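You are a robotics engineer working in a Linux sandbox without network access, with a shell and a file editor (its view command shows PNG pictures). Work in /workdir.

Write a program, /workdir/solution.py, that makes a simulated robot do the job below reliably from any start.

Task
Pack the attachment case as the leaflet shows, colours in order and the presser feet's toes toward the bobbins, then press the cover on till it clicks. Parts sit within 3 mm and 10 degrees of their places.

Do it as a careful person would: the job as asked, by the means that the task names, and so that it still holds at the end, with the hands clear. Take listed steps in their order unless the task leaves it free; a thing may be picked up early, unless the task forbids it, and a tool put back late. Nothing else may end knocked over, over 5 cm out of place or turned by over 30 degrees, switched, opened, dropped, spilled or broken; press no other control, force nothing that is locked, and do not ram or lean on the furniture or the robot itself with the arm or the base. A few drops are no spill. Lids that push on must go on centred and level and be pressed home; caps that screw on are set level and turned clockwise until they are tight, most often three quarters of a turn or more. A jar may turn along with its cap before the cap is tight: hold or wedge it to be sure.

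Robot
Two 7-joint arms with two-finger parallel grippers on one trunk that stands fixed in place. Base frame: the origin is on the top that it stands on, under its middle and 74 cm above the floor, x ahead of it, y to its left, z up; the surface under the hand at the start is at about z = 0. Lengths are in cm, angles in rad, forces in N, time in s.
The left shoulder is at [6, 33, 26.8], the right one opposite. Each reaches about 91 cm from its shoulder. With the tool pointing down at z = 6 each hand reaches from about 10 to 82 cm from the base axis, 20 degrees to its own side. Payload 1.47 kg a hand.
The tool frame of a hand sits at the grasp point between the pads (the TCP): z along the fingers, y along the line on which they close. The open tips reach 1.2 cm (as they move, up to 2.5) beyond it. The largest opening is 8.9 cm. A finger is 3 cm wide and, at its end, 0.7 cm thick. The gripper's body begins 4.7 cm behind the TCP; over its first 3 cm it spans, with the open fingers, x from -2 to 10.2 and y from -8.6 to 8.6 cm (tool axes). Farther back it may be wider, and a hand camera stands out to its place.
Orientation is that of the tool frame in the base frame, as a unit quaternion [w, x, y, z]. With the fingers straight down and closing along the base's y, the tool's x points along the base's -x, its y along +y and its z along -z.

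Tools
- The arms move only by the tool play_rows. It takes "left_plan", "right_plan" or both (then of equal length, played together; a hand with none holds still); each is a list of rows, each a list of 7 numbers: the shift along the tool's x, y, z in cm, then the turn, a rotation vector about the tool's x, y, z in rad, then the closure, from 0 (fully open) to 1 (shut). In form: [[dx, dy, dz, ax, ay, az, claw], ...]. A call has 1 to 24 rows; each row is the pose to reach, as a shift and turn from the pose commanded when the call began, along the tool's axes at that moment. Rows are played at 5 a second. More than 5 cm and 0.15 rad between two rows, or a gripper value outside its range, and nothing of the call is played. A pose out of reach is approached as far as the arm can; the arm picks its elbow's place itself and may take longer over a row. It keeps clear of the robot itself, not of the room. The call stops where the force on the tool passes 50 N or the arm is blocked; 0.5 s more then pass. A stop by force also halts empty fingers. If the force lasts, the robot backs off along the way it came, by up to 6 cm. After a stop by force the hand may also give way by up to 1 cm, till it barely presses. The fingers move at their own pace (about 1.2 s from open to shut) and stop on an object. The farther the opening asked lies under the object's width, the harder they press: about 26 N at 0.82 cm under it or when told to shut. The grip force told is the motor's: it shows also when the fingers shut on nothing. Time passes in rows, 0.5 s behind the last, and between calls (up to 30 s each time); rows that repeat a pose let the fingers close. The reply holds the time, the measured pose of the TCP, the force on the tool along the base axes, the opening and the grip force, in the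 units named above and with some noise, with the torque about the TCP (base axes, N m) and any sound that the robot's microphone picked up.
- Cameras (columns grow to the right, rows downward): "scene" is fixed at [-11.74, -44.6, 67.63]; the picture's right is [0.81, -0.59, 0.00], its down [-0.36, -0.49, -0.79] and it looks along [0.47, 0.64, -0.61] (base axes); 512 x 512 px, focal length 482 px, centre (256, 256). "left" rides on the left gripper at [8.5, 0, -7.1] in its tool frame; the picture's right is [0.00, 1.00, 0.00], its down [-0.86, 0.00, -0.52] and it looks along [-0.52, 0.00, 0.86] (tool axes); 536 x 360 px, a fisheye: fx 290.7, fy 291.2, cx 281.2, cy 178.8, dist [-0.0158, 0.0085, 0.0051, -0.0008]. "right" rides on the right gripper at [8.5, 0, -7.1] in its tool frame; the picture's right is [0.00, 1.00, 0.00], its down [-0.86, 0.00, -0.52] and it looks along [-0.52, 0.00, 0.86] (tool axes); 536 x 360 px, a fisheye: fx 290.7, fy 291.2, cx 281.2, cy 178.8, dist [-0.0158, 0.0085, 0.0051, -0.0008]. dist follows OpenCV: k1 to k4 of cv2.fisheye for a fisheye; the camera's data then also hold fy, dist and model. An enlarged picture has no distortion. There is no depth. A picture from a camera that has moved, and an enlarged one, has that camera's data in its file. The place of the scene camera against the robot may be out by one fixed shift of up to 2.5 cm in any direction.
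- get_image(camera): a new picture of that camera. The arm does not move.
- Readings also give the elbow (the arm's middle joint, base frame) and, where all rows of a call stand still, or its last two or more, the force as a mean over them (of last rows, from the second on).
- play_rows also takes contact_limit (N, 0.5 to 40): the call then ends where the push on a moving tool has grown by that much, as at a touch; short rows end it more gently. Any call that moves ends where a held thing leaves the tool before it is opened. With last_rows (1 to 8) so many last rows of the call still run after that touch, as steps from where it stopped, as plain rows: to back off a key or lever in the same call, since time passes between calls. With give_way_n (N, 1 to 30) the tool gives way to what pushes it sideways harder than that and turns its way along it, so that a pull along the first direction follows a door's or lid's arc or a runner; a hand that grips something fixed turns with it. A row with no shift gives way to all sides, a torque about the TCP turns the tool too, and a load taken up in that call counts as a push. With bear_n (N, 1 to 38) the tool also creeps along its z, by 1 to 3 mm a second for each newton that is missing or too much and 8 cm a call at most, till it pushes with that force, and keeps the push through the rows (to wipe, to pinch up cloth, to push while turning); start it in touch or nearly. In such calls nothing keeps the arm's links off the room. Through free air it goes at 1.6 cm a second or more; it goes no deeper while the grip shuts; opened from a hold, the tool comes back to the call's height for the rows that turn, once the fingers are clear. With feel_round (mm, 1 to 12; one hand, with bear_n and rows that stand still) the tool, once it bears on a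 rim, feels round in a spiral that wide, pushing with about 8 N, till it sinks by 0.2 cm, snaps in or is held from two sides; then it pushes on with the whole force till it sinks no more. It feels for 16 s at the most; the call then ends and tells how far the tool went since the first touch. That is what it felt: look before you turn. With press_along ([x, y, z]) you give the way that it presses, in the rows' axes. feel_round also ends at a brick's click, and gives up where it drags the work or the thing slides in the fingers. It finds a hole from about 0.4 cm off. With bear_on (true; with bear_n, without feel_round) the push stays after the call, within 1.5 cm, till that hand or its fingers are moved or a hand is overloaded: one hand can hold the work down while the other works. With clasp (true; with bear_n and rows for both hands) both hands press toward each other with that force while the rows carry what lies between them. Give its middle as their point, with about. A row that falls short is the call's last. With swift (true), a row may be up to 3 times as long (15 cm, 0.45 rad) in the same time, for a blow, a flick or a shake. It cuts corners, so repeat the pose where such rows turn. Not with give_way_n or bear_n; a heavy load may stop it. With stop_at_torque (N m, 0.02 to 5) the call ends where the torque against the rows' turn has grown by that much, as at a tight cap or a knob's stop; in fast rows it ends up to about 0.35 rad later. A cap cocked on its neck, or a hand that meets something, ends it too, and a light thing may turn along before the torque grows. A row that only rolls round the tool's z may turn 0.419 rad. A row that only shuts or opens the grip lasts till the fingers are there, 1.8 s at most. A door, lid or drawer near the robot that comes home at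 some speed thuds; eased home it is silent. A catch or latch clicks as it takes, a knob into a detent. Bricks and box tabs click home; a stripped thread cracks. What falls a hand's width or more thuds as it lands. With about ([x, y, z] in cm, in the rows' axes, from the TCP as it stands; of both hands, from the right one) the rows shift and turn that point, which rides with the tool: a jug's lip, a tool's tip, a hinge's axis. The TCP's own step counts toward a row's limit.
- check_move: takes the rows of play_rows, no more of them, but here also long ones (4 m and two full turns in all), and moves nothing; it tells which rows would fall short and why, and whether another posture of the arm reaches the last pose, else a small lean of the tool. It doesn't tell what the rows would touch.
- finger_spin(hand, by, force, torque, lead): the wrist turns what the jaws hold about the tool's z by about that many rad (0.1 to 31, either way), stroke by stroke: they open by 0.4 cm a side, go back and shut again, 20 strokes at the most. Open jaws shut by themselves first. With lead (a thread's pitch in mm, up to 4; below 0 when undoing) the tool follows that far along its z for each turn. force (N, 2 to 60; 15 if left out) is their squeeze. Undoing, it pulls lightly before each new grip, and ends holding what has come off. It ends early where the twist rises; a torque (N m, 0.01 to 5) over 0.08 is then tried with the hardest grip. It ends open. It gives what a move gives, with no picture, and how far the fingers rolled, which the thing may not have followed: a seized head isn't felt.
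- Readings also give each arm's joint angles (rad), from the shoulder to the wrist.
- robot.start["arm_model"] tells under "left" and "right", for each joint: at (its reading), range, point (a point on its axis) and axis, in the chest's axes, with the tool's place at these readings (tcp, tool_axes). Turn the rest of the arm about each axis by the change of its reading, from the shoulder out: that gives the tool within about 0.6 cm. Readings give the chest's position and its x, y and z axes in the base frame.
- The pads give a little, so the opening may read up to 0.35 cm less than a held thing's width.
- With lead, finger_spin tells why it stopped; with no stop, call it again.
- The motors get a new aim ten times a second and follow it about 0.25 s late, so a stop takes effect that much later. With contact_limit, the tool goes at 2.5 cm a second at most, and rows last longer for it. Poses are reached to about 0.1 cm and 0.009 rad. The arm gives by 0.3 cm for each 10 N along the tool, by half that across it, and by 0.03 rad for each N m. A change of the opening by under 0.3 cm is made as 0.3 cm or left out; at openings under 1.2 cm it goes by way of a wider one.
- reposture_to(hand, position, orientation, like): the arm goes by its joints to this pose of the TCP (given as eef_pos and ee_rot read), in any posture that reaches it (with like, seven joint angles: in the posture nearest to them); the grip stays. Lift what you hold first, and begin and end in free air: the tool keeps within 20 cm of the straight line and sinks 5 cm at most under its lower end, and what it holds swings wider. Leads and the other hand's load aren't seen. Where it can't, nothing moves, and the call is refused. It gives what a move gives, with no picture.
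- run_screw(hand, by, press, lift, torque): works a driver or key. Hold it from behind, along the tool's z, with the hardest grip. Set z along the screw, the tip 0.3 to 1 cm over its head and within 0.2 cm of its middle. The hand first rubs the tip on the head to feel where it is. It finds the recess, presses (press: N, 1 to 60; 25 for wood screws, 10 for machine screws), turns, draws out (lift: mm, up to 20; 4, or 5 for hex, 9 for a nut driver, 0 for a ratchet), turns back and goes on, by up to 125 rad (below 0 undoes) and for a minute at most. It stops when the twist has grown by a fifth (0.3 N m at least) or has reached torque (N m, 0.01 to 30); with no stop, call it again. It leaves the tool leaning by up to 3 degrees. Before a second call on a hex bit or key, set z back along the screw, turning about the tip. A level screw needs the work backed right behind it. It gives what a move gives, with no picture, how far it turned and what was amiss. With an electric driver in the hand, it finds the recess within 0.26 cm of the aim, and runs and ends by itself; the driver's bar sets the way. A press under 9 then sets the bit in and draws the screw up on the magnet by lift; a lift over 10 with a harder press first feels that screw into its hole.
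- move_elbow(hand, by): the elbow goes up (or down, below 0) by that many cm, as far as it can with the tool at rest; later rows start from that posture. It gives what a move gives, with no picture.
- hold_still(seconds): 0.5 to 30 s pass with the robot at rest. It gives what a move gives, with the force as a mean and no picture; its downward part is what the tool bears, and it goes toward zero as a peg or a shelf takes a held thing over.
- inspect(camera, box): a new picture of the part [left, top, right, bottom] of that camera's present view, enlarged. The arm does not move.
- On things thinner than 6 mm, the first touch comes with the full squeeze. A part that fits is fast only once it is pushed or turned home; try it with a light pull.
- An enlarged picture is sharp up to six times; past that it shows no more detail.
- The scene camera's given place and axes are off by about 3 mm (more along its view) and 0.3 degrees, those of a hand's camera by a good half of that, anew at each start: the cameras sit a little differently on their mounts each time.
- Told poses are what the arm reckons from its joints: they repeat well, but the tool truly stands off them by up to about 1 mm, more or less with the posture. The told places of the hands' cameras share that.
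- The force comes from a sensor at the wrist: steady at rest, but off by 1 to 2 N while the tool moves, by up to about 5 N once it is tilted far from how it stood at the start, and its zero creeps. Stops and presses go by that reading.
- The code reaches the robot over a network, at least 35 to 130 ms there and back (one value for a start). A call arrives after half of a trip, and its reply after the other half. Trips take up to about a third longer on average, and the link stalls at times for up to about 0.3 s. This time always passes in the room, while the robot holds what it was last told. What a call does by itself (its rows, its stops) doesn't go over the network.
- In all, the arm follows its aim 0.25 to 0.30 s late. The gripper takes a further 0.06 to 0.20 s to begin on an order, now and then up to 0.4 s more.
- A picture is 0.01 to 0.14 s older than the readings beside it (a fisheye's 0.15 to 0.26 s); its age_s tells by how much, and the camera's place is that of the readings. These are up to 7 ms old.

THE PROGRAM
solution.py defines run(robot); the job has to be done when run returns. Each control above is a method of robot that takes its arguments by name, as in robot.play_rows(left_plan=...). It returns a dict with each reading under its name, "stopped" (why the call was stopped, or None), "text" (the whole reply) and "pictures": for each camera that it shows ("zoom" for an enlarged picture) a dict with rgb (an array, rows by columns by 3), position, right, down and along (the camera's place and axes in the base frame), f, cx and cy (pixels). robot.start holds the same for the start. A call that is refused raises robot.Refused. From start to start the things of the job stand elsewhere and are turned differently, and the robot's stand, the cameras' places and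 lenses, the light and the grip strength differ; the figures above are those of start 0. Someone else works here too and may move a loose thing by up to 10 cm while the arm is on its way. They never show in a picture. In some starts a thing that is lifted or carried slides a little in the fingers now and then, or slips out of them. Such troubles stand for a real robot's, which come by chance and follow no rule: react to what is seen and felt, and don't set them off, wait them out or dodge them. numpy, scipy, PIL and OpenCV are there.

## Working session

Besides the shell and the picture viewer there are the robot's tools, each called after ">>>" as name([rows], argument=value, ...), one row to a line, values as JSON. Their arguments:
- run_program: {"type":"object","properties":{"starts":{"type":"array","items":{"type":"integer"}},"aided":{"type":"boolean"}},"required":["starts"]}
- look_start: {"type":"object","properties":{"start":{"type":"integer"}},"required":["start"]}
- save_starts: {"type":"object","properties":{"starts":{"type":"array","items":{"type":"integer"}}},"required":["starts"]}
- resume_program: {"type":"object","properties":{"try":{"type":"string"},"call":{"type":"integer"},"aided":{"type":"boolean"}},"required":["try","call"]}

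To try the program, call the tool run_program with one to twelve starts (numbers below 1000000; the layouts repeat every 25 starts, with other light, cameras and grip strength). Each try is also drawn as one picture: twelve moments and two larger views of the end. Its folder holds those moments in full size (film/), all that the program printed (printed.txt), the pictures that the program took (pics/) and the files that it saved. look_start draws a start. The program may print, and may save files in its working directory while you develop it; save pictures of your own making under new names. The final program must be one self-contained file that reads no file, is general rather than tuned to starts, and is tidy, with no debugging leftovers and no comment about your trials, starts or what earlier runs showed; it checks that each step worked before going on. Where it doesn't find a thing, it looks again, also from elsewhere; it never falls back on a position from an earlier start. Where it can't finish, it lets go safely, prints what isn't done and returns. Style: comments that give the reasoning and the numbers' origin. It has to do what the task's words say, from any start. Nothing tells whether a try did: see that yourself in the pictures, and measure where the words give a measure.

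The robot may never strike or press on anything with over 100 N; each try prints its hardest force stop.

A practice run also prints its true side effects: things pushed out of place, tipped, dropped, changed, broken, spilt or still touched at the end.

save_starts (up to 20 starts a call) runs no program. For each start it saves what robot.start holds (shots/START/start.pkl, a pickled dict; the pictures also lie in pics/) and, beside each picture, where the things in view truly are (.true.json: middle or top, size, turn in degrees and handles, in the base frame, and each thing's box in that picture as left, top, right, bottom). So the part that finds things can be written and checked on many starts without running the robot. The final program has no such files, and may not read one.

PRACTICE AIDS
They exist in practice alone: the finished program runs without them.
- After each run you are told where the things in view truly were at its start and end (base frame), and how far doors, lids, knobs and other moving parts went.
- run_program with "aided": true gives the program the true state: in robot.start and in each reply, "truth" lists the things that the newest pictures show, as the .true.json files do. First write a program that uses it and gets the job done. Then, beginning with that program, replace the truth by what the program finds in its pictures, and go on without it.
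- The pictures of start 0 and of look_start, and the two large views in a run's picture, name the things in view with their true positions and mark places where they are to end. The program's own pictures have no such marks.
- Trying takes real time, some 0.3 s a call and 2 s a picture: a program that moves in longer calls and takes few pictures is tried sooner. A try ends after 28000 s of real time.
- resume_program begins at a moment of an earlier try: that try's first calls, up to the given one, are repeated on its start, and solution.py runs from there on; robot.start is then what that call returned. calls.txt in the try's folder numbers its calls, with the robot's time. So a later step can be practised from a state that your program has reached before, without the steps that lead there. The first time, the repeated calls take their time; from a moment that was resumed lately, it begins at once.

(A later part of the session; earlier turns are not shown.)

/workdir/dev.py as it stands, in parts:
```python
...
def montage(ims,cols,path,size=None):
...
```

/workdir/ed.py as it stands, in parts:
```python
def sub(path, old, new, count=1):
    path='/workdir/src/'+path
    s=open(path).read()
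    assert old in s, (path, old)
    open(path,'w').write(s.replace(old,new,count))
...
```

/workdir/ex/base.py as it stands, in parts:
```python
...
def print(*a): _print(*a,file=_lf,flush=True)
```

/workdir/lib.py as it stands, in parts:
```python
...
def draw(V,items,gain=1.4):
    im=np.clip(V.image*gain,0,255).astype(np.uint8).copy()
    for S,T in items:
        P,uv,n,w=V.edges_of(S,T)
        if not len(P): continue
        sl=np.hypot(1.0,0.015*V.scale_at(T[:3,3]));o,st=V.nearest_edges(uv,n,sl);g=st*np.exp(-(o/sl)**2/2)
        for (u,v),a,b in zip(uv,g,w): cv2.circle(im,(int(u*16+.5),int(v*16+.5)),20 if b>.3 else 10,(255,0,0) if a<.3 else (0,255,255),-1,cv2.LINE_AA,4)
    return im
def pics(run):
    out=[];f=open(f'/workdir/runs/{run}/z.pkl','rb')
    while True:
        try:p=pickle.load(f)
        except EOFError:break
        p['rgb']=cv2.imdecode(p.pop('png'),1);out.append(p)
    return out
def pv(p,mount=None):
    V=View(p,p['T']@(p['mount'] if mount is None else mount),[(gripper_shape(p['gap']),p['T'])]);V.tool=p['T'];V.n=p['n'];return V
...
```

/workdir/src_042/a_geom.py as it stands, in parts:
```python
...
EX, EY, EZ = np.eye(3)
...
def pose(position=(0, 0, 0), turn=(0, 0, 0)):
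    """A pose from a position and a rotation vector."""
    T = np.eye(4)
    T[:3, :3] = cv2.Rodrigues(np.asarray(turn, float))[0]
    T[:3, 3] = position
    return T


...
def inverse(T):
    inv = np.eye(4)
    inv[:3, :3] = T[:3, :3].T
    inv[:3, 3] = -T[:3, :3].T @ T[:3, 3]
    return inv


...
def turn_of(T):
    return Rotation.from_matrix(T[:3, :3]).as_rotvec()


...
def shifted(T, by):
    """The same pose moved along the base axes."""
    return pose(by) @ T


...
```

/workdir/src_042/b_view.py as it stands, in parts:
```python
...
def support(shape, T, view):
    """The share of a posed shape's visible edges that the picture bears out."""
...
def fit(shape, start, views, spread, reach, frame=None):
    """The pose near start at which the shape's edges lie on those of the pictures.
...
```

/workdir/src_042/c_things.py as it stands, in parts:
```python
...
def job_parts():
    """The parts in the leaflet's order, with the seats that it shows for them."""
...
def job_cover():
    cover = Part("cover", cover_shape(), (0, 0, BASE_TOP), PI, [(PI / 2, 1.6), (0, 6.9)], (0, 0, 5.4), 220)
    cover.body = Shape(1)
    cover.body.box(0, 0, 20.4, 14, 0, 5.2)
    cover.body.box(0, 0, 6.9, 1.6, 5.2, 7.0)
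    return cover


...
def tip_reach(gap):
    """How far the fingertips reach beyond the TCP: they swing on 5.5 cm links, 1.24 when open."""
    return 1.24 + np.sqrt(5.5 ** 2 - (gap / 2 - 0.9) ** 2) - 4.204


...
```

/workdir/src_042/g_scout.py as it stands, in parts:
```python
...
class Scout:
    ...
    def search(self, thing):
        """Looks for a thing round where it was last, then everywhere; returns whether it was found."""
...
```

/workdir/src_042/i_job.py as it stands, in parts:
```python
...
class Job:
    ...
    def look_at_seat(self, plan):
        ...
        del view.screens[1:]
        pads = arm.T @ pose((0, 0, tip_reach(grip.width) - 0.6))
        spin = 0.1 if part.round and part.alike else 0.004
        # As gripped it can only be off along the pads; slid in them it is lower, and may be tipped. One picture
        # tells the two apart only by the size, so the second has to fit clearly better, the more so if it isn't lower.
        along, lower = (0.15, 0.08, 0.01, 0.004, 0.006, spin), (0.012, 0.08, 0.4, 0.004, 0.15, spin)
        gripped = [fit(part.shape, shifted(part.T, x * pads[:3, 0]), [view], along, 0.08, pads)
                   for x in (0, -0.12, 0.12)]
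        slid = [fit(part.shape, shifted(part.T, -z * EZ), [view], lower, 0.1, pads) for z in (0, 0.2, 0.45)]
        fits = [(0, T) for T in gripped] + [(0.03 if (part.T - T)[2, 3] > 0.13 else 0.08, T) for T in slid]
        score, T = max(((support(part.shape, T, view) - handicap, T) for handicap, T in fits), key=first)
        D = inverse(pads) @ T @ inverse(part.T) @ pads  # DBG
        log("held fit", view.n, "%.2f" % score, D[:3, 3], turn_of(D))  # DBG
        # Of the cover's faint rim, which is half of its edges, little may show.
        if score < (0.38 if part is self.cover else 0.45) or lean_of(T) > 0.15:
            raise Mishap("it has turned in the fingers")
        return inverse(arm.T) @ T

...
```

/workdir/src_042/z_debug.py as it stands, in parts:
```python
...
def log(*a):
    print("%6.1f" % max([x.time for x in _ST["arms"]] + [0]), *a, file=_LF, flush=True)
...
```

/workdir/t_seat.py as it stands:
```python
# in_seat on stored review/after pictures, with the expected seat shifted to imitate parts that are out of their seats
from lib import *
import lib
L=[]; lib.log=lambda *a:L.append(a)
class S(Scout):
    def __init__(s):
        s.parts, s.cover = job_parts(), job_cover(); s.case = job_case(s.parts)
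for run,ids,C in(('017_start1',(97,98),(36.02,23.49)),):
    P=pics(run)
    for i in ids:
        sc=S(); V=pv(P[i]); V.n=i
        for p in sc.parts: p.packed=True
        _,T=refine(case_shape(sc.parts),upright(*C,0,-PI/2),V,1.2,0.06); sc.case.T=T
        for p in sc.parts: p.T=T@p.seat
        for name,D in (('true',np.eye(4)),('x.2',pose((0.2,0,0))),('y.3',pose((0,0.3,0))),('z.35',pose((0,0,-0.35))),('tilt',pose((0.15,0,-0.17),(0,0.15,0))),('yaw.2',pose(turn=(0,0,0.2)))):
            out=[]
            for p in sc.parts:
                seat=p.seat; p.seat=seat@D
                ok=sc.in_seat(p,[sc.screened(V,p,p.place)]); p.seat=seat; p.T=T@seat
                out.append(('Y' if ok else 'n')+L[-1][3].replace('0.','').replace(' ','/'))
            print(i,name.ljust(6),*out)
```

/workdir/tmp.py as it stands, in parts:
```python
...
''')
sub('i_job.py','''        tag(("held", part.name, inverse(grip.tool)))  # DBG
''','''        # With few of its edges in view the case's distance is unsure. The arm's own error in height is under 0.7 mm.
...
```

```bash
cd /workdir && cat > t_slide.py <<'E'
from lib import *
import sys
parts={p.name:p for p in job_parts()}; parts['cover']=job_cover(); ims=[]
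def best(part,T0,V,pads,zs):
    spin = 0.1 if part.round and part.alike else 0.004
    along, lower = (0.15, 0.08, 0.01, 0.004, 0.006, spin), (0.012, 0.08, 0.4, 0.004, 0.15, spin)
    g=[fit(part.shape, shifted(T0, x * pads[:3, 0]), [V], along, 0.08, pads) for x in (0, -0.12, 0.12)]
    s=[fit(part.shape, shifted(T0, -z * EZ), [V], lower, 0.1, pads) for z in zs]
    fits=[(0,T) for T in g]+[(0.03 if (T0-T)[2,3]>0.13 else 0.08,T) for T in s]
    return [(support(part.shape,T,V)-h,T) for h,T in fits]
n=0
for d in sorted(glob.glob('runs/0*')):
    if d[5:8] not in sys.argv[1:] or not os.path.exists(d+'/z.pkl'): continue
    seen=set()
    for p in pics(d[5:]):
        t=p['tag']
        if isinstance(t,tuple) and t[0]=='held' and (t[1],t[2].tobytes()) not in seen:
            seen.add((t[1],t[2].tobytes())); part=parts[t[1]]; V=pv(p); T0=p['T']@t[2]; pads=p['T']@pose((0,0,tip_reach(p['gap']+0.02)-0.6))
            r=best(part,T0,V,pads,(0,0.2,0.45,0.7,0.95)); a=max(r[:6],key=first); b=max(r,key=first); n+=1
            D=lambda T: np.r_[(inverse(pads)@T@inverse(T0)@pads)[:3,3],turn_of(inverse(pads)@T@inverse(T0)@pads)[1]]
            if abs(D(a[1])-D(b[1])).max()>0.02 or D(a[1])[2]>0.1 or a[0]<0.62 and t[1]!='cover':
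                print(d[5:],p['n'],t[1],'%.2f'%a[0],D(a[1]),'->','%.2f'%b[0],D(b[1]),flush=True)
                if abs(D(a[1])-D(b[1])).max()>0.1 and len(ims)<8: ims+=[draw(V,[(part.shape,a[1])],1.2),draw(V,[(part.shape,b[1])],1.2)]
print(n)
if ims: montage(ims,2,'v.png')
E
timeout 560 python t_slide.py 043 039 040
```

```text
039_start702 68 hemming foot 0.78 [-0.002 -0.032  0.178 -0.004] -> 0.78 [-0.002 -0.032  0.178 -0.004]
039_start707 75 bobbin case 0.85 [ 0.008 -0.036  0.154 -0.002] -> 0.85 [ 0.008 -0.036  0.154 -0.002]
039_start707 96 oil bottle 0.76 [-0.007 -0.01   0.233 -0.001] -> 0.76 [-0.007 -0.01   0.233 -0.001]
039_start708 86 seam guide 0.72 [ 0.006 -0.014  0.153  0.001] -> 0.72 [ 0.006 -0.014  0.153  0.001]
040_start704 46 zip foot 0.75 [-0.007  0.006  0.118 -0.012] -> 0.75 [-0.007  0.006  0.118 -0.012]
043_start712 62 bobbin case 0.79 [-0.012 -0.012  0.219 -0.005] -> 0.79 [-0.012 -0.012  0.219 -0.005]
043_start712 81 purple needle pack 0.82 [ 0.    -0.011  0.179  0.006] -> 0.82 [ 0.    -0.011  0.179  0.006]
043_start713 63 gliding foot 0.83 [0.012 0.004 0.287 0.   ] -> 0.83 [0.012 0.004 0.287 0.   ]
043_start713 67 hemming foot 0.81 [0.003 0.003 0.191 0.002] -> 0.81 [0.003 0.003 0.191 0.002]
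043_start722 57 zip foot 0.84 [-0.006  0.008  0.189 -0.007] -> 0.84 [-0.006  0.008  0.189 -0.007]
043_start722 67 hemming foot 0.52 [0.028 0.007 0.458 0.063] -> 0.80 [-0.001  0.025  0.991 -0.001]
043_start723 64 hemming foot 0.84 [ 0.013 -0.008  0.371  0.02 ] -> 0.84 [ 0.013 -0.008  0.371  0.02 ]
340
```

View /workdir/v.png

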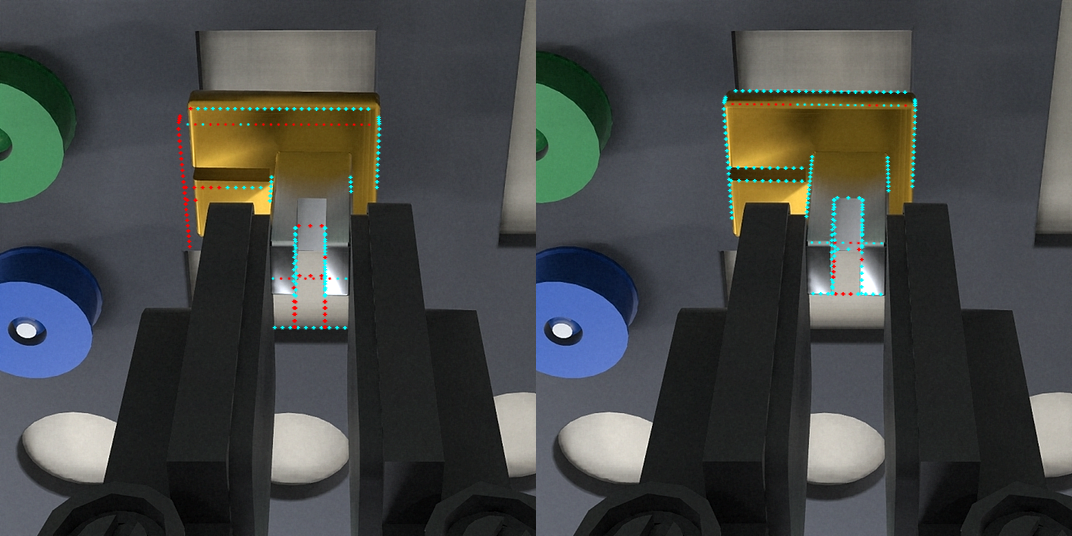

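```bash
cd /workdir && python - <<'E'
from ed import sub
sub('i_job.py','''        slid = [fit(part.shape, shifted(part.T, -z * EZ), [view], lower, 0.1, pads) for z in (0, 0.2, 0.45)]
''','''        # The fit closes 1.2 mm by itself, and little of a part is left between the pads after a slide of 1 cm.
        slid = [fit(part.shape, shifted(part.T, -z * EZ), [view], lower, 0.1, pads) for z in np.linspace(0, 1, 5)]
''')
E
cat t_probes.py; for r in 039 040 043; do grep -h -A0 "probe .* needle pack" runs/${r}*/log.txt | awk '{print $3, $7}' | tr '\n' ';'; echo; done; grep -h "option.*needle pack cost" runs/043*/log.txt | awk '{print $3,$4,$10,$18,$19}'
```

```text
import sys,glob,re,collections
S=collections.defaultdict(list)
for f in sorted(glob.glob('runs/0*/log.txt')):
    if f[5:8] not in sys.argv[1:]: continue
    cur=None
    for l in open(f):
        if ' option ' in l and not l.strip().endswith('None'):
            m=re.search(r'option (\w+) (.*?) cost \S+ w (\S+)',l); key=(m.group(2),m.group(3)); cur=None
        if ' probe ' in l:
            if cur is None: cur=[0,f[5:-8]]; S[key].append(cur)
            cur[0]+=1
for k,v in sorted(S.items()):
    c=collections.Counter(x[0] for x in v); print(k,len(v),sorted(c.items()),[x[1] for x in v if x[0]>3])
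orange 0.24; ;orange -0.03; ;purple 0.00; ;orange 0.31; ;orange -0.04; ;purple -0.04; ;orange -0.05; ;purple -0.04; ;orange -0.04; ;purple -0.00; ;orange 0.28; ;orange 0.24; ;orange 0.16; ;purple 0.02; ;orange 0.30; ;orange -0.04; ;purple 0.02; ;orange -0.01; ;purple -0.05; ;orange 0.31; ;orange 0.31; ;orange -0.04; ;purple -0.01; ;orange 0.25; ;orange -0.06; ;purple -0.01; ;orange 0.28; ;orange -0.07; ;purple 0.04; ;orange 0.25; ;orange 0.23; ;orange -0.06; ;purple 0.01; ;orange -0.06; ;purple -0.02;
orange -0.03; ;purple -0.03; ;orange 0.31; ;orange 0.21; ;orange 0.26; ;orange 0.30; ;orange 0.24; ;orange 0.28; ;orange 0.29; ;orange -0.02; ;purple 0.34; ;purple -0.00;
orange 0.26; ;orange -0.04; ;purple 0.01; ;orange -0.06; ;purple 0.02; ;orange -0.02; ;purple 0.31; ;purple 0.24; ;purple 0.01; ;orange 0.24; ;orange -0.08; ;purple 0.25; ;purple -0.04; ;orange 0.23; ;orange 0.24; ;orange 0.22; ;orange 0.28; ;orange 0.26; ;orange 0.25; ;orange -0.00; ;purple 0.05; ;orange 0.23; ;orange 0.26; ;orange -0.09; ;purple -0.06; ;orange 0.26; ;orange 0.28; ;orange -0.06; ;purple 0.02; ;orange -0.07; ;purple -0.01; ;orange 0.25; ;orange -0.04; ;purple -0.01; ;orange 0.28; ;orange -0.04; ;purple 0.03; ;orange 0.32; ;orange 0.28; ;orange -0.01; ;purple -0.04; ;orange 0.28; ;orange -0.06; ;purple 0.01;
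left orange 4.80 0.49 goal
right purple 2.20 0.48 goal
right orange 4.80 -1.10 goal
right purple 2.20 0.52 goal
right orange 4.80 1.93 goal
right purple 2.20 0.40 goal
left orange 4.80 0.09 goal
left purple 2.20 -1.30 goal
left orange 4.80 0.27 goal
left orange 4.80 0.27 goal
left purple 2.20 2.02 goal
left orange 4.80 0.09 goal
left purple 2.20 1.83 goal
left orange 4.80 0.09 goal
left purple 2.20 1.84 goal
right orange 4.80 -1.10 goal
right purple 2.20 0.00 goal
right purple 2.20 0.52 goal
left orange 4.80 0.23 goal
left purple 2.20 -1.18 goal
right orange 4.80 -0.59 goal
right purple 2.20 1.12 goal
left orange 4.80 0.09 goal
left purple 2.20 -1.31 goal
right orange 4.80 -0.59 goal
left purple 2.20 -0.61 goal
left purple 2.20 2.53 goal
left purple 4.80 0.96 goal
left purple 4.80 -2.18 goal
left purple 4.80 -1.02 goal
left purple 4.80 -2.02 goal
left purple 4.80 2.02 goal
left purple 2.20 -0.61 goal
```

```bash
cd /workdir && cat src/h_plan.py
```

```text
# ----------------------------------------------------------------------------
# Choosing an arm, a grip and a way
# ----------------------------------------------------------------------------

SPARES = (1.4, 0.7)  # by how much the jaws are wider than a part when they take it; the second in tight places
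LOOSE = 0.6  # and when they let go of it in its seat
HOVER = 4.5  # the hand looks from this far back before it takes something
TILTS = (-0.5, 0.95)  # beyond these the camera, or the wrist, comes within 2 cm of the fingertips' level
LOW = 2.0  # things are carried this high over the table: clear of the case, yet with little to fall

# tool: the tool's pose in the part's frame. put: the hand's tilt when it sets the part down.
Grip = namedtuple("Grip", "cost tool width put spare", defaults=SPARES[:1])
Plan = namedtuple("Plan", "arm part grip goal")


def own_grips(part, tilts=(0,)):
    """The grips on a part's own holds, each in a list of its own. Into its seat it goes with an upright one."""
    for (rank, (direction, width)), tilt in product(enumerate(part.holds), tilts):
        # A finger's end is taken for a square of 3 cm whose lowest corner is at the pinch's height.
        middle = part.pinch + 1.5 * (np.cos(tilt) + abs(np.sin(tilt))) * EZ
        for yaw in np.arange(12) * PI / 6 if direction is None else (direction - PI / 2, direction + PI / 2):
            tool = hand_pose(middle, yaw, tilt) @ pose((-part.shown, 0, 1.5 - tip_reach(width)))
            yield [Grip(3 * rank + 8 * abs(tilt), tool, width, tilt)]


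def closing_lines(part):
    """The directions, square to a part's faces and not far from level, in which the jaws can close on it."""
    x, y, z = part.T[:3, :3].T
    if not part.round:
        lines = [x, y, z]
    elif abs(z[2]) > 0.95:
        lines = [np.cos(angle) * x + np.sin(angle) * y for angle in np.arange(6) * PI / 6]
    else:
        lines = [unit(np.cross(z, EZ)), z]
    # Of three square directions, one is always within 0.62 rad of level.
    return [sign * line for line in lines if abs(line[2]) < np.sin(0.62) for sign in (1, -1)]


def pinched(points):
    """Width, middle and a cost for how poorly the jaws would hold; None if they wouldn't.

    The points are a part's, in the tool's axes from between the fingertips.
    """
    inside = np.minimum(1.5 - abs(points[:, 0]), -points[:, 2])
    swept, held = points[inside > -0.1], points[inside > 0.15]
    if not len(held):
        return None
    # The widest place has to lie well within the pads and on both sides alike, or the part is squeezed out.
    low, high = swept[:, 1].min(), swept[:, 1].max()
    sides = [{*map(tuple, np.rint(held[abs(held[:, 1] - y) < 0.04, ::2] / 0.25))} for y in (low, high)]
    patch = np.array([*sides[0] & sides[1]]) * 0.25
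    if len(patch) < 3 or not 0.7 < high - low < OPEN - SPARES[0]:
        return None
    # The fingertips are rounded, and ride off what is less than about 5 mm between them.
    return high - low, (low + high) / 2, 12 / len(patch) + 30 * max(0.5 + patch[:, 1].min(), 0)


def table_grips(part):
    """Grips with which a part, however it lies, can be set down elsewhere and as near upright as may be.

    For each way of turning the hand they come as a list. The wrist tips the part about the
    line on which the jaws close; from near upright it then drops onto its base by itself.
    """
    skin = apply(part.T, part.body.skin(0.12))
    heights = {part.body.lowest(part.T) + z for z in (0.2, 0.5, 0.8, 1.2)}
    fingers = gripper_shape(2.0)
    for line, tilt in product(closing_lines(part), (0, 0.45, 0.9, TILTS[0])):
        jaws = upright(0, 0, 0, np.arctan2(-line[0], line[1])) @ pose(turn=np.arcsin(line[2]) * EX)
        R = jaws @ pose(turn=(PI + tilt) * EY)
        ups = [sign * R[:3, :3].T @ part.T[:3, 2] for sign in ((1, -1) if part.on_peg else (1,))]
        puts = [np.clip(np.arctan2(up[0], -up[2]), *TILTS) for up in ups]
        askew, put = min((np.arccos(np.clip(up @ (np.sin(t), 0, -np.cos(t)), -1, 1)), t) for up, t in zip(ups, puts))
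        corner = fingers.lowest(R @ pose((0, 0, -tip_reach(2.0))))
        grips = []
        for height, aside in product(heights, np.arange(-2, 2.1, 0.5)):
            tips = shifted(R, part.place * (1, 1, 0) + aside * unit(np.cross(line, EZ)) + (height - corner) * EZ)
            if patch := pinched(apply(inverse(tips), skin)):
                width, middle, weak = patch
                tool = inverse(part.T) @ tips @ pose((0, middle, -tip_reach(width)))
                grip = Grip(0, tool, width, put)
                fall = part.body.lowest(put_down(part, grip, np.zeros(3), 0))
                if gripper_shape(width + SPARES[0]).lowest(part.T @ tool) > 0.1:
                    cost = weak + 8 * askew + 2 * abs(tilt) + 8 * abs(line[2]) + 3 * fall + 0.3 * abs(aside)
                    grips.append(grip._replace(cost=cost))
        yield grips


def put_down(part, grip, place, yaw):
    """The part's pose over a place when it, or a fingertip, just touches the table."""
    tool = hand_pose((0, 0, 0), yaw, grip.put)
    T = tool @ inverse(grip.tool)
    lowest = min(part.body.lowest(T), gripper_shape(grip.width).lowest(tool))
    return shifted(T, place - apply(T, part.middle) * (1, 1, 0) - lowest * EZ)


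def load_points(part, grip):
    """Points on the hand and what it holds, in the tool frame."""
    return np.vstack([hand_points(round(grip.width, 1), 1.0), apply(inverse(grip.tool), part.body.skin(0.8))])


def lifted(tool):
    """Where a carry starts and ends: 1.2 cm up, and farther back if the hand leans to get under something."""
    return shifted(backed(tool, 3 * (PI - lean_of(tool))), 1.2 * EZ)


class Planner:
    def __init__(self, scout):
        self.scout, self.room = scout, scout.room

    def crowding(self, tool, gap, but):
        """A cost for little room round the hand on its way in; infinite under 1.2 mm."""
        points = hand_points(round(gap, 1), 0.4)
        free = self.room.clearances(np.vstack([apply(backed(tool, cm), points) for cm in (0, HOVER / 2, HOVER)]), but)
        return np.inf if free.min() < 0.12 else 6 * (np.maximum(1.2 - free, 0) ** 2).sum()

    def strain(self, arm, tool):
        """A cost for a wrist near its stop and an arm near its limits, 17 and 71 cm from shoulder to wrist.

        Within 24 cm of the other shoulder the wrist is hemmed in, too: the elbow can't swing there.
        """
        twist, wrist = abs(arm.twist(tool)), apply(tool, -24.7 * EZ)
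        reach, across = norm(wrist - arm.shoulder), norm(wrist - self.room.other(arm).shoulder)
        if twist > 2.9 or not 17 < reach < 71:
            return np.inf
        return 4 * max(twist - 2, 0) ** 2 + 0.3 * max(26 - reach, reach - 60, 0) + 0.5 * max(24 - across, 0)

    def takes(self, part, grip_lists, beside):
        """(cost, arm, grip, joint angles) for the best grip of each list that there is room for, the best first."""
        takes = []
        for grips in grip_lists:
            best = Grip(np.inf, None, 0, 0)
            grips = [g._replace(cost=g.cost + 3 * i, spare=spare) for g in grips for i, spare in enumerate(SPARES)]
            for grip in sorted(grips, key=first):
                if grip.cost < best.cost:
                    cost = grip.cost + self.crowding(part.T @ grip.tool, grip.width + grip.spare, [part, *beside])
                    best = min(best, grip._replace(cost=cost), key=first)
            for arm in self.room.arms if best.cost < np.inf else ():
                take = part.T @ best.tool
                effort = self.strain(arm, take) + 0.3 * abs(arm.twist(take) - arm.twist(arm.T)) + 2 * arm.parked
                # An arm that has failed at this place is tried again only after the other, the more so with that grip.
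                failed = [norm(turn_of(inverse(tool) @ take)) for used, tool in part.failures() if used is arm]
                cost = best.cost + effort + sum(7 if turn < 0.4 else 2 for turn in failed)
                if cost < np.inf and (joints := self.room.posture(arm, take)) is not None:
                    takes.append((cost, arm, best, joints))
        return sorted(takes, key=first)

    def gives(self, arm, part, grip, goals):
        """(cost, plan) for each of the (cost, goal) pairs at which the arm can let go."""
        for cost, goal in goals:
            give = goal @ grip.tool
            cost += self.strain(arm, give) + 0.5 * abs(arm.twist(give) - arm.twist(part.T @ grip.tool))
            if cost < np.inf and self.room.posture(arm, give) is not None:
                cost += self.crowding(give, grip.width + LOOSE, [part, self.scout.case])
                if cost < np.inf:
                    yield cost, Plan(arm, part, grip, goal)

    def seats(self, part):
        """The (cost, goal) pairs of a part's seat: all turns in which it looks the same."""
        turns = np.arange(0, 2 * PI - 0.1, part.alike or PI / 2)
        return [(0, self.scout.case.T @ part.seat @ pose(turn=turn * EZ)) for turn in turns]

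    def free_places(self, arm, part):
        """Three places on bare table, with the most room round them, from which some arm can bring the part home."""
        def space(taken):
            return CELL * cv2.distanceTransform((~taken).astype(np.uint8), cv2.DIST_L2, 5)

        def reaches(some_arm, points):
            # Between these distances from the shoulder the hand can tilt either way.
            return abs(norm(points[..., :2] - some_arm.shoulder[:2]) - 44) < 13

        points, heights = cell_points(0), heights_of(self.room.fixed() + self.room.loose([part]), 0)
        room = np.minimum(space((heights > 0) | ~self.room.bare) - norm(part.body.bounds[1][:2]), 7)
        # The hand needs more room by tall things than by parts.
        room = np.minimum(room, np.minimum(space(heights > CLEAR), self.room.within_walls(points)) - 9)
        over_seat = apply(self.scout.case.T @ part.seat, part.pinch + 2 * EZ)
        packers = [a for a in self.room.arms if self.room.posture(a, a.over(over_seat, 0, 0)) is not None]
        worth = room - 0.05 * norm(points - part.place) - 8 * ~np.any([reaches(a, points) for a in packers], 0)
        # If it has to be moved again, its earlier places were no good.
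        worth -= 4 * sum(norm(points - stop) < 8 for stop in part.stops)
        worth[~reaches(arm, points) | (points[..., 0] < 18) | (room < 1)] = -np.inf
        places = []
        while len(places) < 3 and worth.max() > -np.inf:
            places.append(points[np.unravel_index(worth.argmax(), CELLS)])
            worth[norm(points - places[-1]) < 5] = -np.inf
        return places

    @staticmethod
    def table_goals(arm, part, grip, places):
        """(cost, goal) pairs at the places. A part that will fall over again is turned, for a better next grip."""
        goals = []
        for (rank, place), twist in product(enumerate(places), (0, 1.0, -1.0, 2.0, -2.0)):
            goal = put_down(part, grip, place, arm.bearing(pose(place)) + PI + twist)
            unturned = abs(twist - arm.twist(part.T @ grip.tool)) < 1.4
            goals.append((rank + 3 * (unturned and 0.7 < lean_of(goal) < PI - 0.7 * part.on_peg), goal))
        return goals

    def over(self, plan):
        """Where the carry ends: a seat is looked at from above what is packed round it."""
        give = plan.goal @ plan.grip.tool
        if not self.scout.on_case(plan.goal[:3, 3]):
            return lifted(give)
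        return shifted(give, (5.5 if plan.part is self.scout.cover else 3.0) * EZ)

    def carry(self, plan, take, joints, alone=False):
        """The rows from the take to over the goal, if the arm can also go down there; else None."""
        arm, part, grip, goal = plan
        rows = between(take, lifted(take), 0.7)
        joints = self.room.rollout(arm, joints, rows, alone)
        if joints is None:
            return None
        way = self.room.route(arm, rows[-1], joints, self.over(plan), load_points(part, grip), LOW, [part], alone)
        if way is None or self.room.rollout(arm, way[1], between(way[0][-1], goal @ grip.tool, 3), alone) is None:
            return None
        return rows + way[0]

    def approach(self, plan, joints):
        """The rows to where the hand looks before it takes the part, if all the plan holds and the robot agrees."""
        arm, part, grip, goal = plan
        # The other arm is sent aside only for a plan that could work.
        if not self.room.other(arm).parked and not self.carry(plan, part.T @ grip.tool, joints, alone=True):
            return None
        self.scout.activate(arm)
        take, points = part.T @ grip.tool, hand_points(round(grip.width + grip.spare, 1), 1.0)
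        onward = self.carry(plan, take, joints)
        if onward is None:
            return None
        # By a wall there may be no room to turn the hand, so the second try starts from the open.
        for retry in (False, True):
            if retry and not self.room.back_off(arm, take):
                break
            self.room.rise(arm)
            arm.raise_elbow()
            way = self.room.route(arm, arm.T, arm.joints, backed(take, HOVER), points, CLEAR, [part])
            if way and arm.would_follow(way[0], [take], onward, [goal @ grip.tool]):
                return way[0]
        return None

    def choose(self, options):
        """The best of the (cost, plan, joint angles) that holds up, with the rows to its start; or None."""
        failed = []
        for _, plan, joints in sorted(options, key=first):
            cost = _  # DBG
            # What failed twice with an arm and a grip is likely their fault; eight grips are enough for one arm.
            grips = [grip for arm, grip in failed if arm is plan.arm]
            if len(grips) < 16 and sum(grip is plan.grip for grip in grips) < 2:
                way = self.approach(plan, joints)
                log("option", plan.arm.name, plan.part.name, "cost %.1f" % cost, "w %.2f" % plan.grip.width, plan.grip.spare, "lean %.2f put %.2f" % (PI - lean_of(plan.part.T @ plan.grip.tool), plan.grip.put), "twists %.2f %.2f" % (plan.arm.twist(plan.part.T @ plan.grip.tool), plan.arm.twist(plan.goal @ plan.grip.tool)), "goal", plan.goal[:3, 3].round(1), way and len(way))  # DBG
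                if way:
                    return plan, way
                failed.append((plan.arm, plan.grip))
        return None

    def to_seat(self, part):
        # After three failures at one place it is first moved to a better one.
        takes = self.takes(part, own_grips(part), ()) if part.standing and len(part.failures()) < 3 else []
        return self.choose([(cost + more, plan, joints) for cost, arm, grip, joints in takes
                            for more, plan in self.gives(arm, part, grip, self.seats(part))])

    def to_table(self, part):
        # The cover can only be taken by its handle. Within 23 cm of a shoulder the hand has to lean for that.
        grips = own_grips(part, (0, 0.3, -0.3, 0.6, TILTS[0], 0.85)) if part is self.scout.cover else table_grips(part)
        takes, options = self.takes(part, grips, ()), []
        for arm in self.room.arms:
            places = self.free_places(arm, part)
            for cost, _, grip, joints in islice((take for take in takes if take[1] is arm), 10):
                goals = self.table_goals(arm, part, grip, places)
                options += [(cost + more, plan, joints) for more, plan in self.gives(arm, part, grip, goals)]
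        return self.choose(options)

    def in_the_way(self, part):
        """The neighbours without which the part could be taken, the nearest first."""
        if part is self.scout.cover:
            return []
        near = [p for p in self.scout.parts if p is not part and p.T is not None and norm(p.place - part.place) < 7]
        near.sort(key=lambda p: norm(p.place - part.place))
        grips = list(table_grips(part))
        return [p for p in near if self.takes(part, grips, [p])] or near
```

```bash
cd /workdir && ls -la t_bias*.py t_seat.py t_short.py && cat t_bias.py && echo ---- && cat t_bias2.py && echo ---- && python - <<'E'
import glob,re,collections
C=collections.defaultdict(collections.Counter)
for f in sorted(glob.glob('runs/0*/log.txt')):
    if int(f[5:8])<30: continue
    cur=None;seq=[]
    for l in open(f):
        if ' option ' in l and not l.strip().endswith('None'):
            m=re.search(r'option (\w+) (.*?) cost \S+ w (\S+)',l); key=(m.group(2).split()[-1] if 'bobbin' == m.group(2).split()[-1] else m.group(2),m.group(3)); n=0
        if ' probe ' in l: n+=1
        if ' in seat ' in l and n: C[key][n]+=1; n=0
        if 'does not go into' in l: C[key]['X']+=1
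for k,v in sorted(C.items()): print(k,sorted(v.items(),key=lambda a:str(a[0])))
E
```

```text
-rw-r--r-- 1 agent agent 1727 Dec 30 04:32 t_bias.py
-rw-r--r-- 1 agent agent 1787 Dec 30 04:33 t_bias2.py
-rw-r--r-- 1 agent agent 1093 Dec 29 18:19 t_seat.py
-rw-r--r-- 1 agent agent 1963 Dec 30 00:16 t_short.py
from lib import *
import sys,re,collections
from scipy.stats import norm as N
from scipy.optimize import minimize
S=collections.defaultdict(list)
for f in sorted(glob.glob('runs/0*/log.txt')):
    d=f[:-8]
    if f[5:8] not in sys.argv[1:] or not os.path.exists(d+'/z.pkl'): continue
    F=open(d+'/z.pkl','rb'); TT={}
    while True:
        try:p=pickle.load(F)
        except EOFError:break
        TT[p['n']]=p['T']
    k=0
    for l in open(f):
        if ' option ' in l and not l.strip().endswith('None'):
            m=re.search(r'option (\w+) (.*?) cost \S+ w (\S+)',l); key=(m.group(2),m.group(3)); k=0; arm=m.group(1)
        if ' held fit ' in l: T=TT[int(l.split()[3])]
        if ' probe ' in l:
            m=re.search(r'short (\S+) side \[(.*?)\]',l); side=np.r_[[float(x) for x in m.group(2).split()],0]
            if float(m.group(1))>1.5: continue
            x,y=((0, 0), (0, 0), (-1, 0), (1, 0), (0, -1), (0, 1))[k%6]; k+=1
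            o=(T[:3,:3].T@side)[:2]+0.06*np.array([x,y])
            name='bobbin' if key[0].endswith(' bobbin') else 'foot' if 'foot' in key[0] else key[0]
            S[name,key[1]].append((*o,float(m.group(1))<(0.45 if name=='bobbin' else 0.17)))
for k,v in sorted(S.items()):
    v=np.array(v)
    if len(v)<15 or k[0]=='cover': continue
    def nll(p):
        w=p[3]
        q=np.prod([N.cdf((w-(v[:,i]-p[i]))/p[2])-N.cdf((-w-(v[:,i]-p[i]))/p[2]) for i in (0,1)],0).clip(1e-3,1-1e-3)
        return -np.where(v[:,2]>0,np.log(q),np.log(1-q)).sum()+(p[:2]**2).sum()/2/0.08**2+((p[2]-0.035)/0.015)**2/2+((p[3]-0.1)/0.04)**2/2
    r=minimize(nll,[0,0,0.035,0.1]); print(k,len(v),'ok %.2f'%v[:,2].mean(),'best offset',r.x[:2],'+-',np.sqrt(np.diag(r.hess_inv))[:2],'sd,w',r.x[2:])
----
from lib import *
import sys,re,collections
from scipy.stats import norm as N
from scipy.optimize import minimize
S=collections.defaultdict(list)
for f in sorted(glob.glob('runs/0*/log.txt')):
    d=f[:-8]
    if f[5:8] not in sys.argv[1:] or not os.path.exists(d+'/z.pkl'): continue
    F=open(d+'/z.pkl','rb'); TT={}
    while True:
        try:p=pickle.load(F)
        except EOFError:break
        TT[p['n']]=p['T']
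    k=0
    for l in open(f):
        if ' option ' in l and not l.strip().endswith('None'):
            m=re.search(r'option (\w+) (.*?) cost \S+ w (\S+)',l); key=(m.group(2),m.group(3)); k=0; arm=m.group(1)
        if ' held fit ' in l: T=TT[int(l.split()[3])]
        if ' probe ' in l:
            m=re.search(r'short (\S+) side \[(.*?)\]',l); side=np.r_[[float(x) for x in m.group(2).split()],0]
            if float(m.group(1))>1.5: continue
            x,y=((0, 0), (0, 0), (-1, 0), (1, 0), (0, -1), (0, 1))[k%6]; k+=1
            o=(T[:3,:3].T@side)[:2]+0.06*np.array([x,y])
            name='bobbin' if key[0].endswith(' bobbin') else 'foot' if 'foot' in key[0] else key[0]
            S[name,key[1],round(np.degrees(heading(T))/90)*90 if 'pack' in name else 0].append((*o,float(m.group(1))<(0.45 if name=='bobbin' else 0.17)))
for k,v in sorted(S.items()):
    v=np.array(v)
    if len(v)<8 or k[0]=='cover': continue
    def nll(p):
        w=p[3]
        q=np.prod([N.cdf((w-(v[:,i]-p[i]))/p[2])-N.cdf((-w-(v[:,i]-p[i]))/p[2]) for i in (0,1)],0).clip(1e-3,1-1e-3)
        return -np.where(v[:,2]>0,np.log(q),np.log(1-q)).sum()+(p[:2]**2).sum()/2/0.08**2+((p[2]-0.035)/0.015)**2/2+((p[3]-0.1)/0.04)**2/2
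    r=minimize(nll,[0,0,0.035,0.1]); print(k,len(v),'ok %.2f'%v[:,2].mean(),'best offset',r.x[:2],'+-',np.sqrt(np.diag(r.hess_inv))[:2],'sd,w',r.x[2:])
----
('bobbin', '2.10') [(1, 266), (2, 27), (3, 5), (4, 2), ('X', 1)]
('bobbin case', '2.30') [(1, 117), (2, 29), (3, 2), (4, 2), ('X', 1)]
('cover', '1.60') [(1, 1)]
('cover', '6.90') [(1, 1)]
('gliding foot', '0.80') [(1, 7), (2, 1), (3, 1)]
('gliding foot', '1.00') [(1, 61), (2, 4), (4, 1)]
('hemming foot', '0.80') [(1, 4), (2, 1)]
('hemming foot', '1.00') [(1, 62), (2, 7), (3, 1), ('X', 1)]
('oil bottle', '2.60') [(1, 61), (2, 10), (3, 2)]
('orange needle pack', '2.20') [(1, 1)]
('orange needle pack', '4.80') [(1, 39), (2, 19), (3, 15), (5, 1), ('X', 2)]
('purple needle pack', '2.20') [(1, 59), (2, 9), (3, 3), (4, 1), ('X', 1)]
('purple needle pack', '4.80') [(1, 4)]
('seam guide', '1.20') [(1, 66), (2, 9), ('X', 1)]
('zip foot', '0.80') [(1, 3), (3, 1)]
('zip foot', '1.00') [(1, 57), (2, 11), (3, 2)]
```

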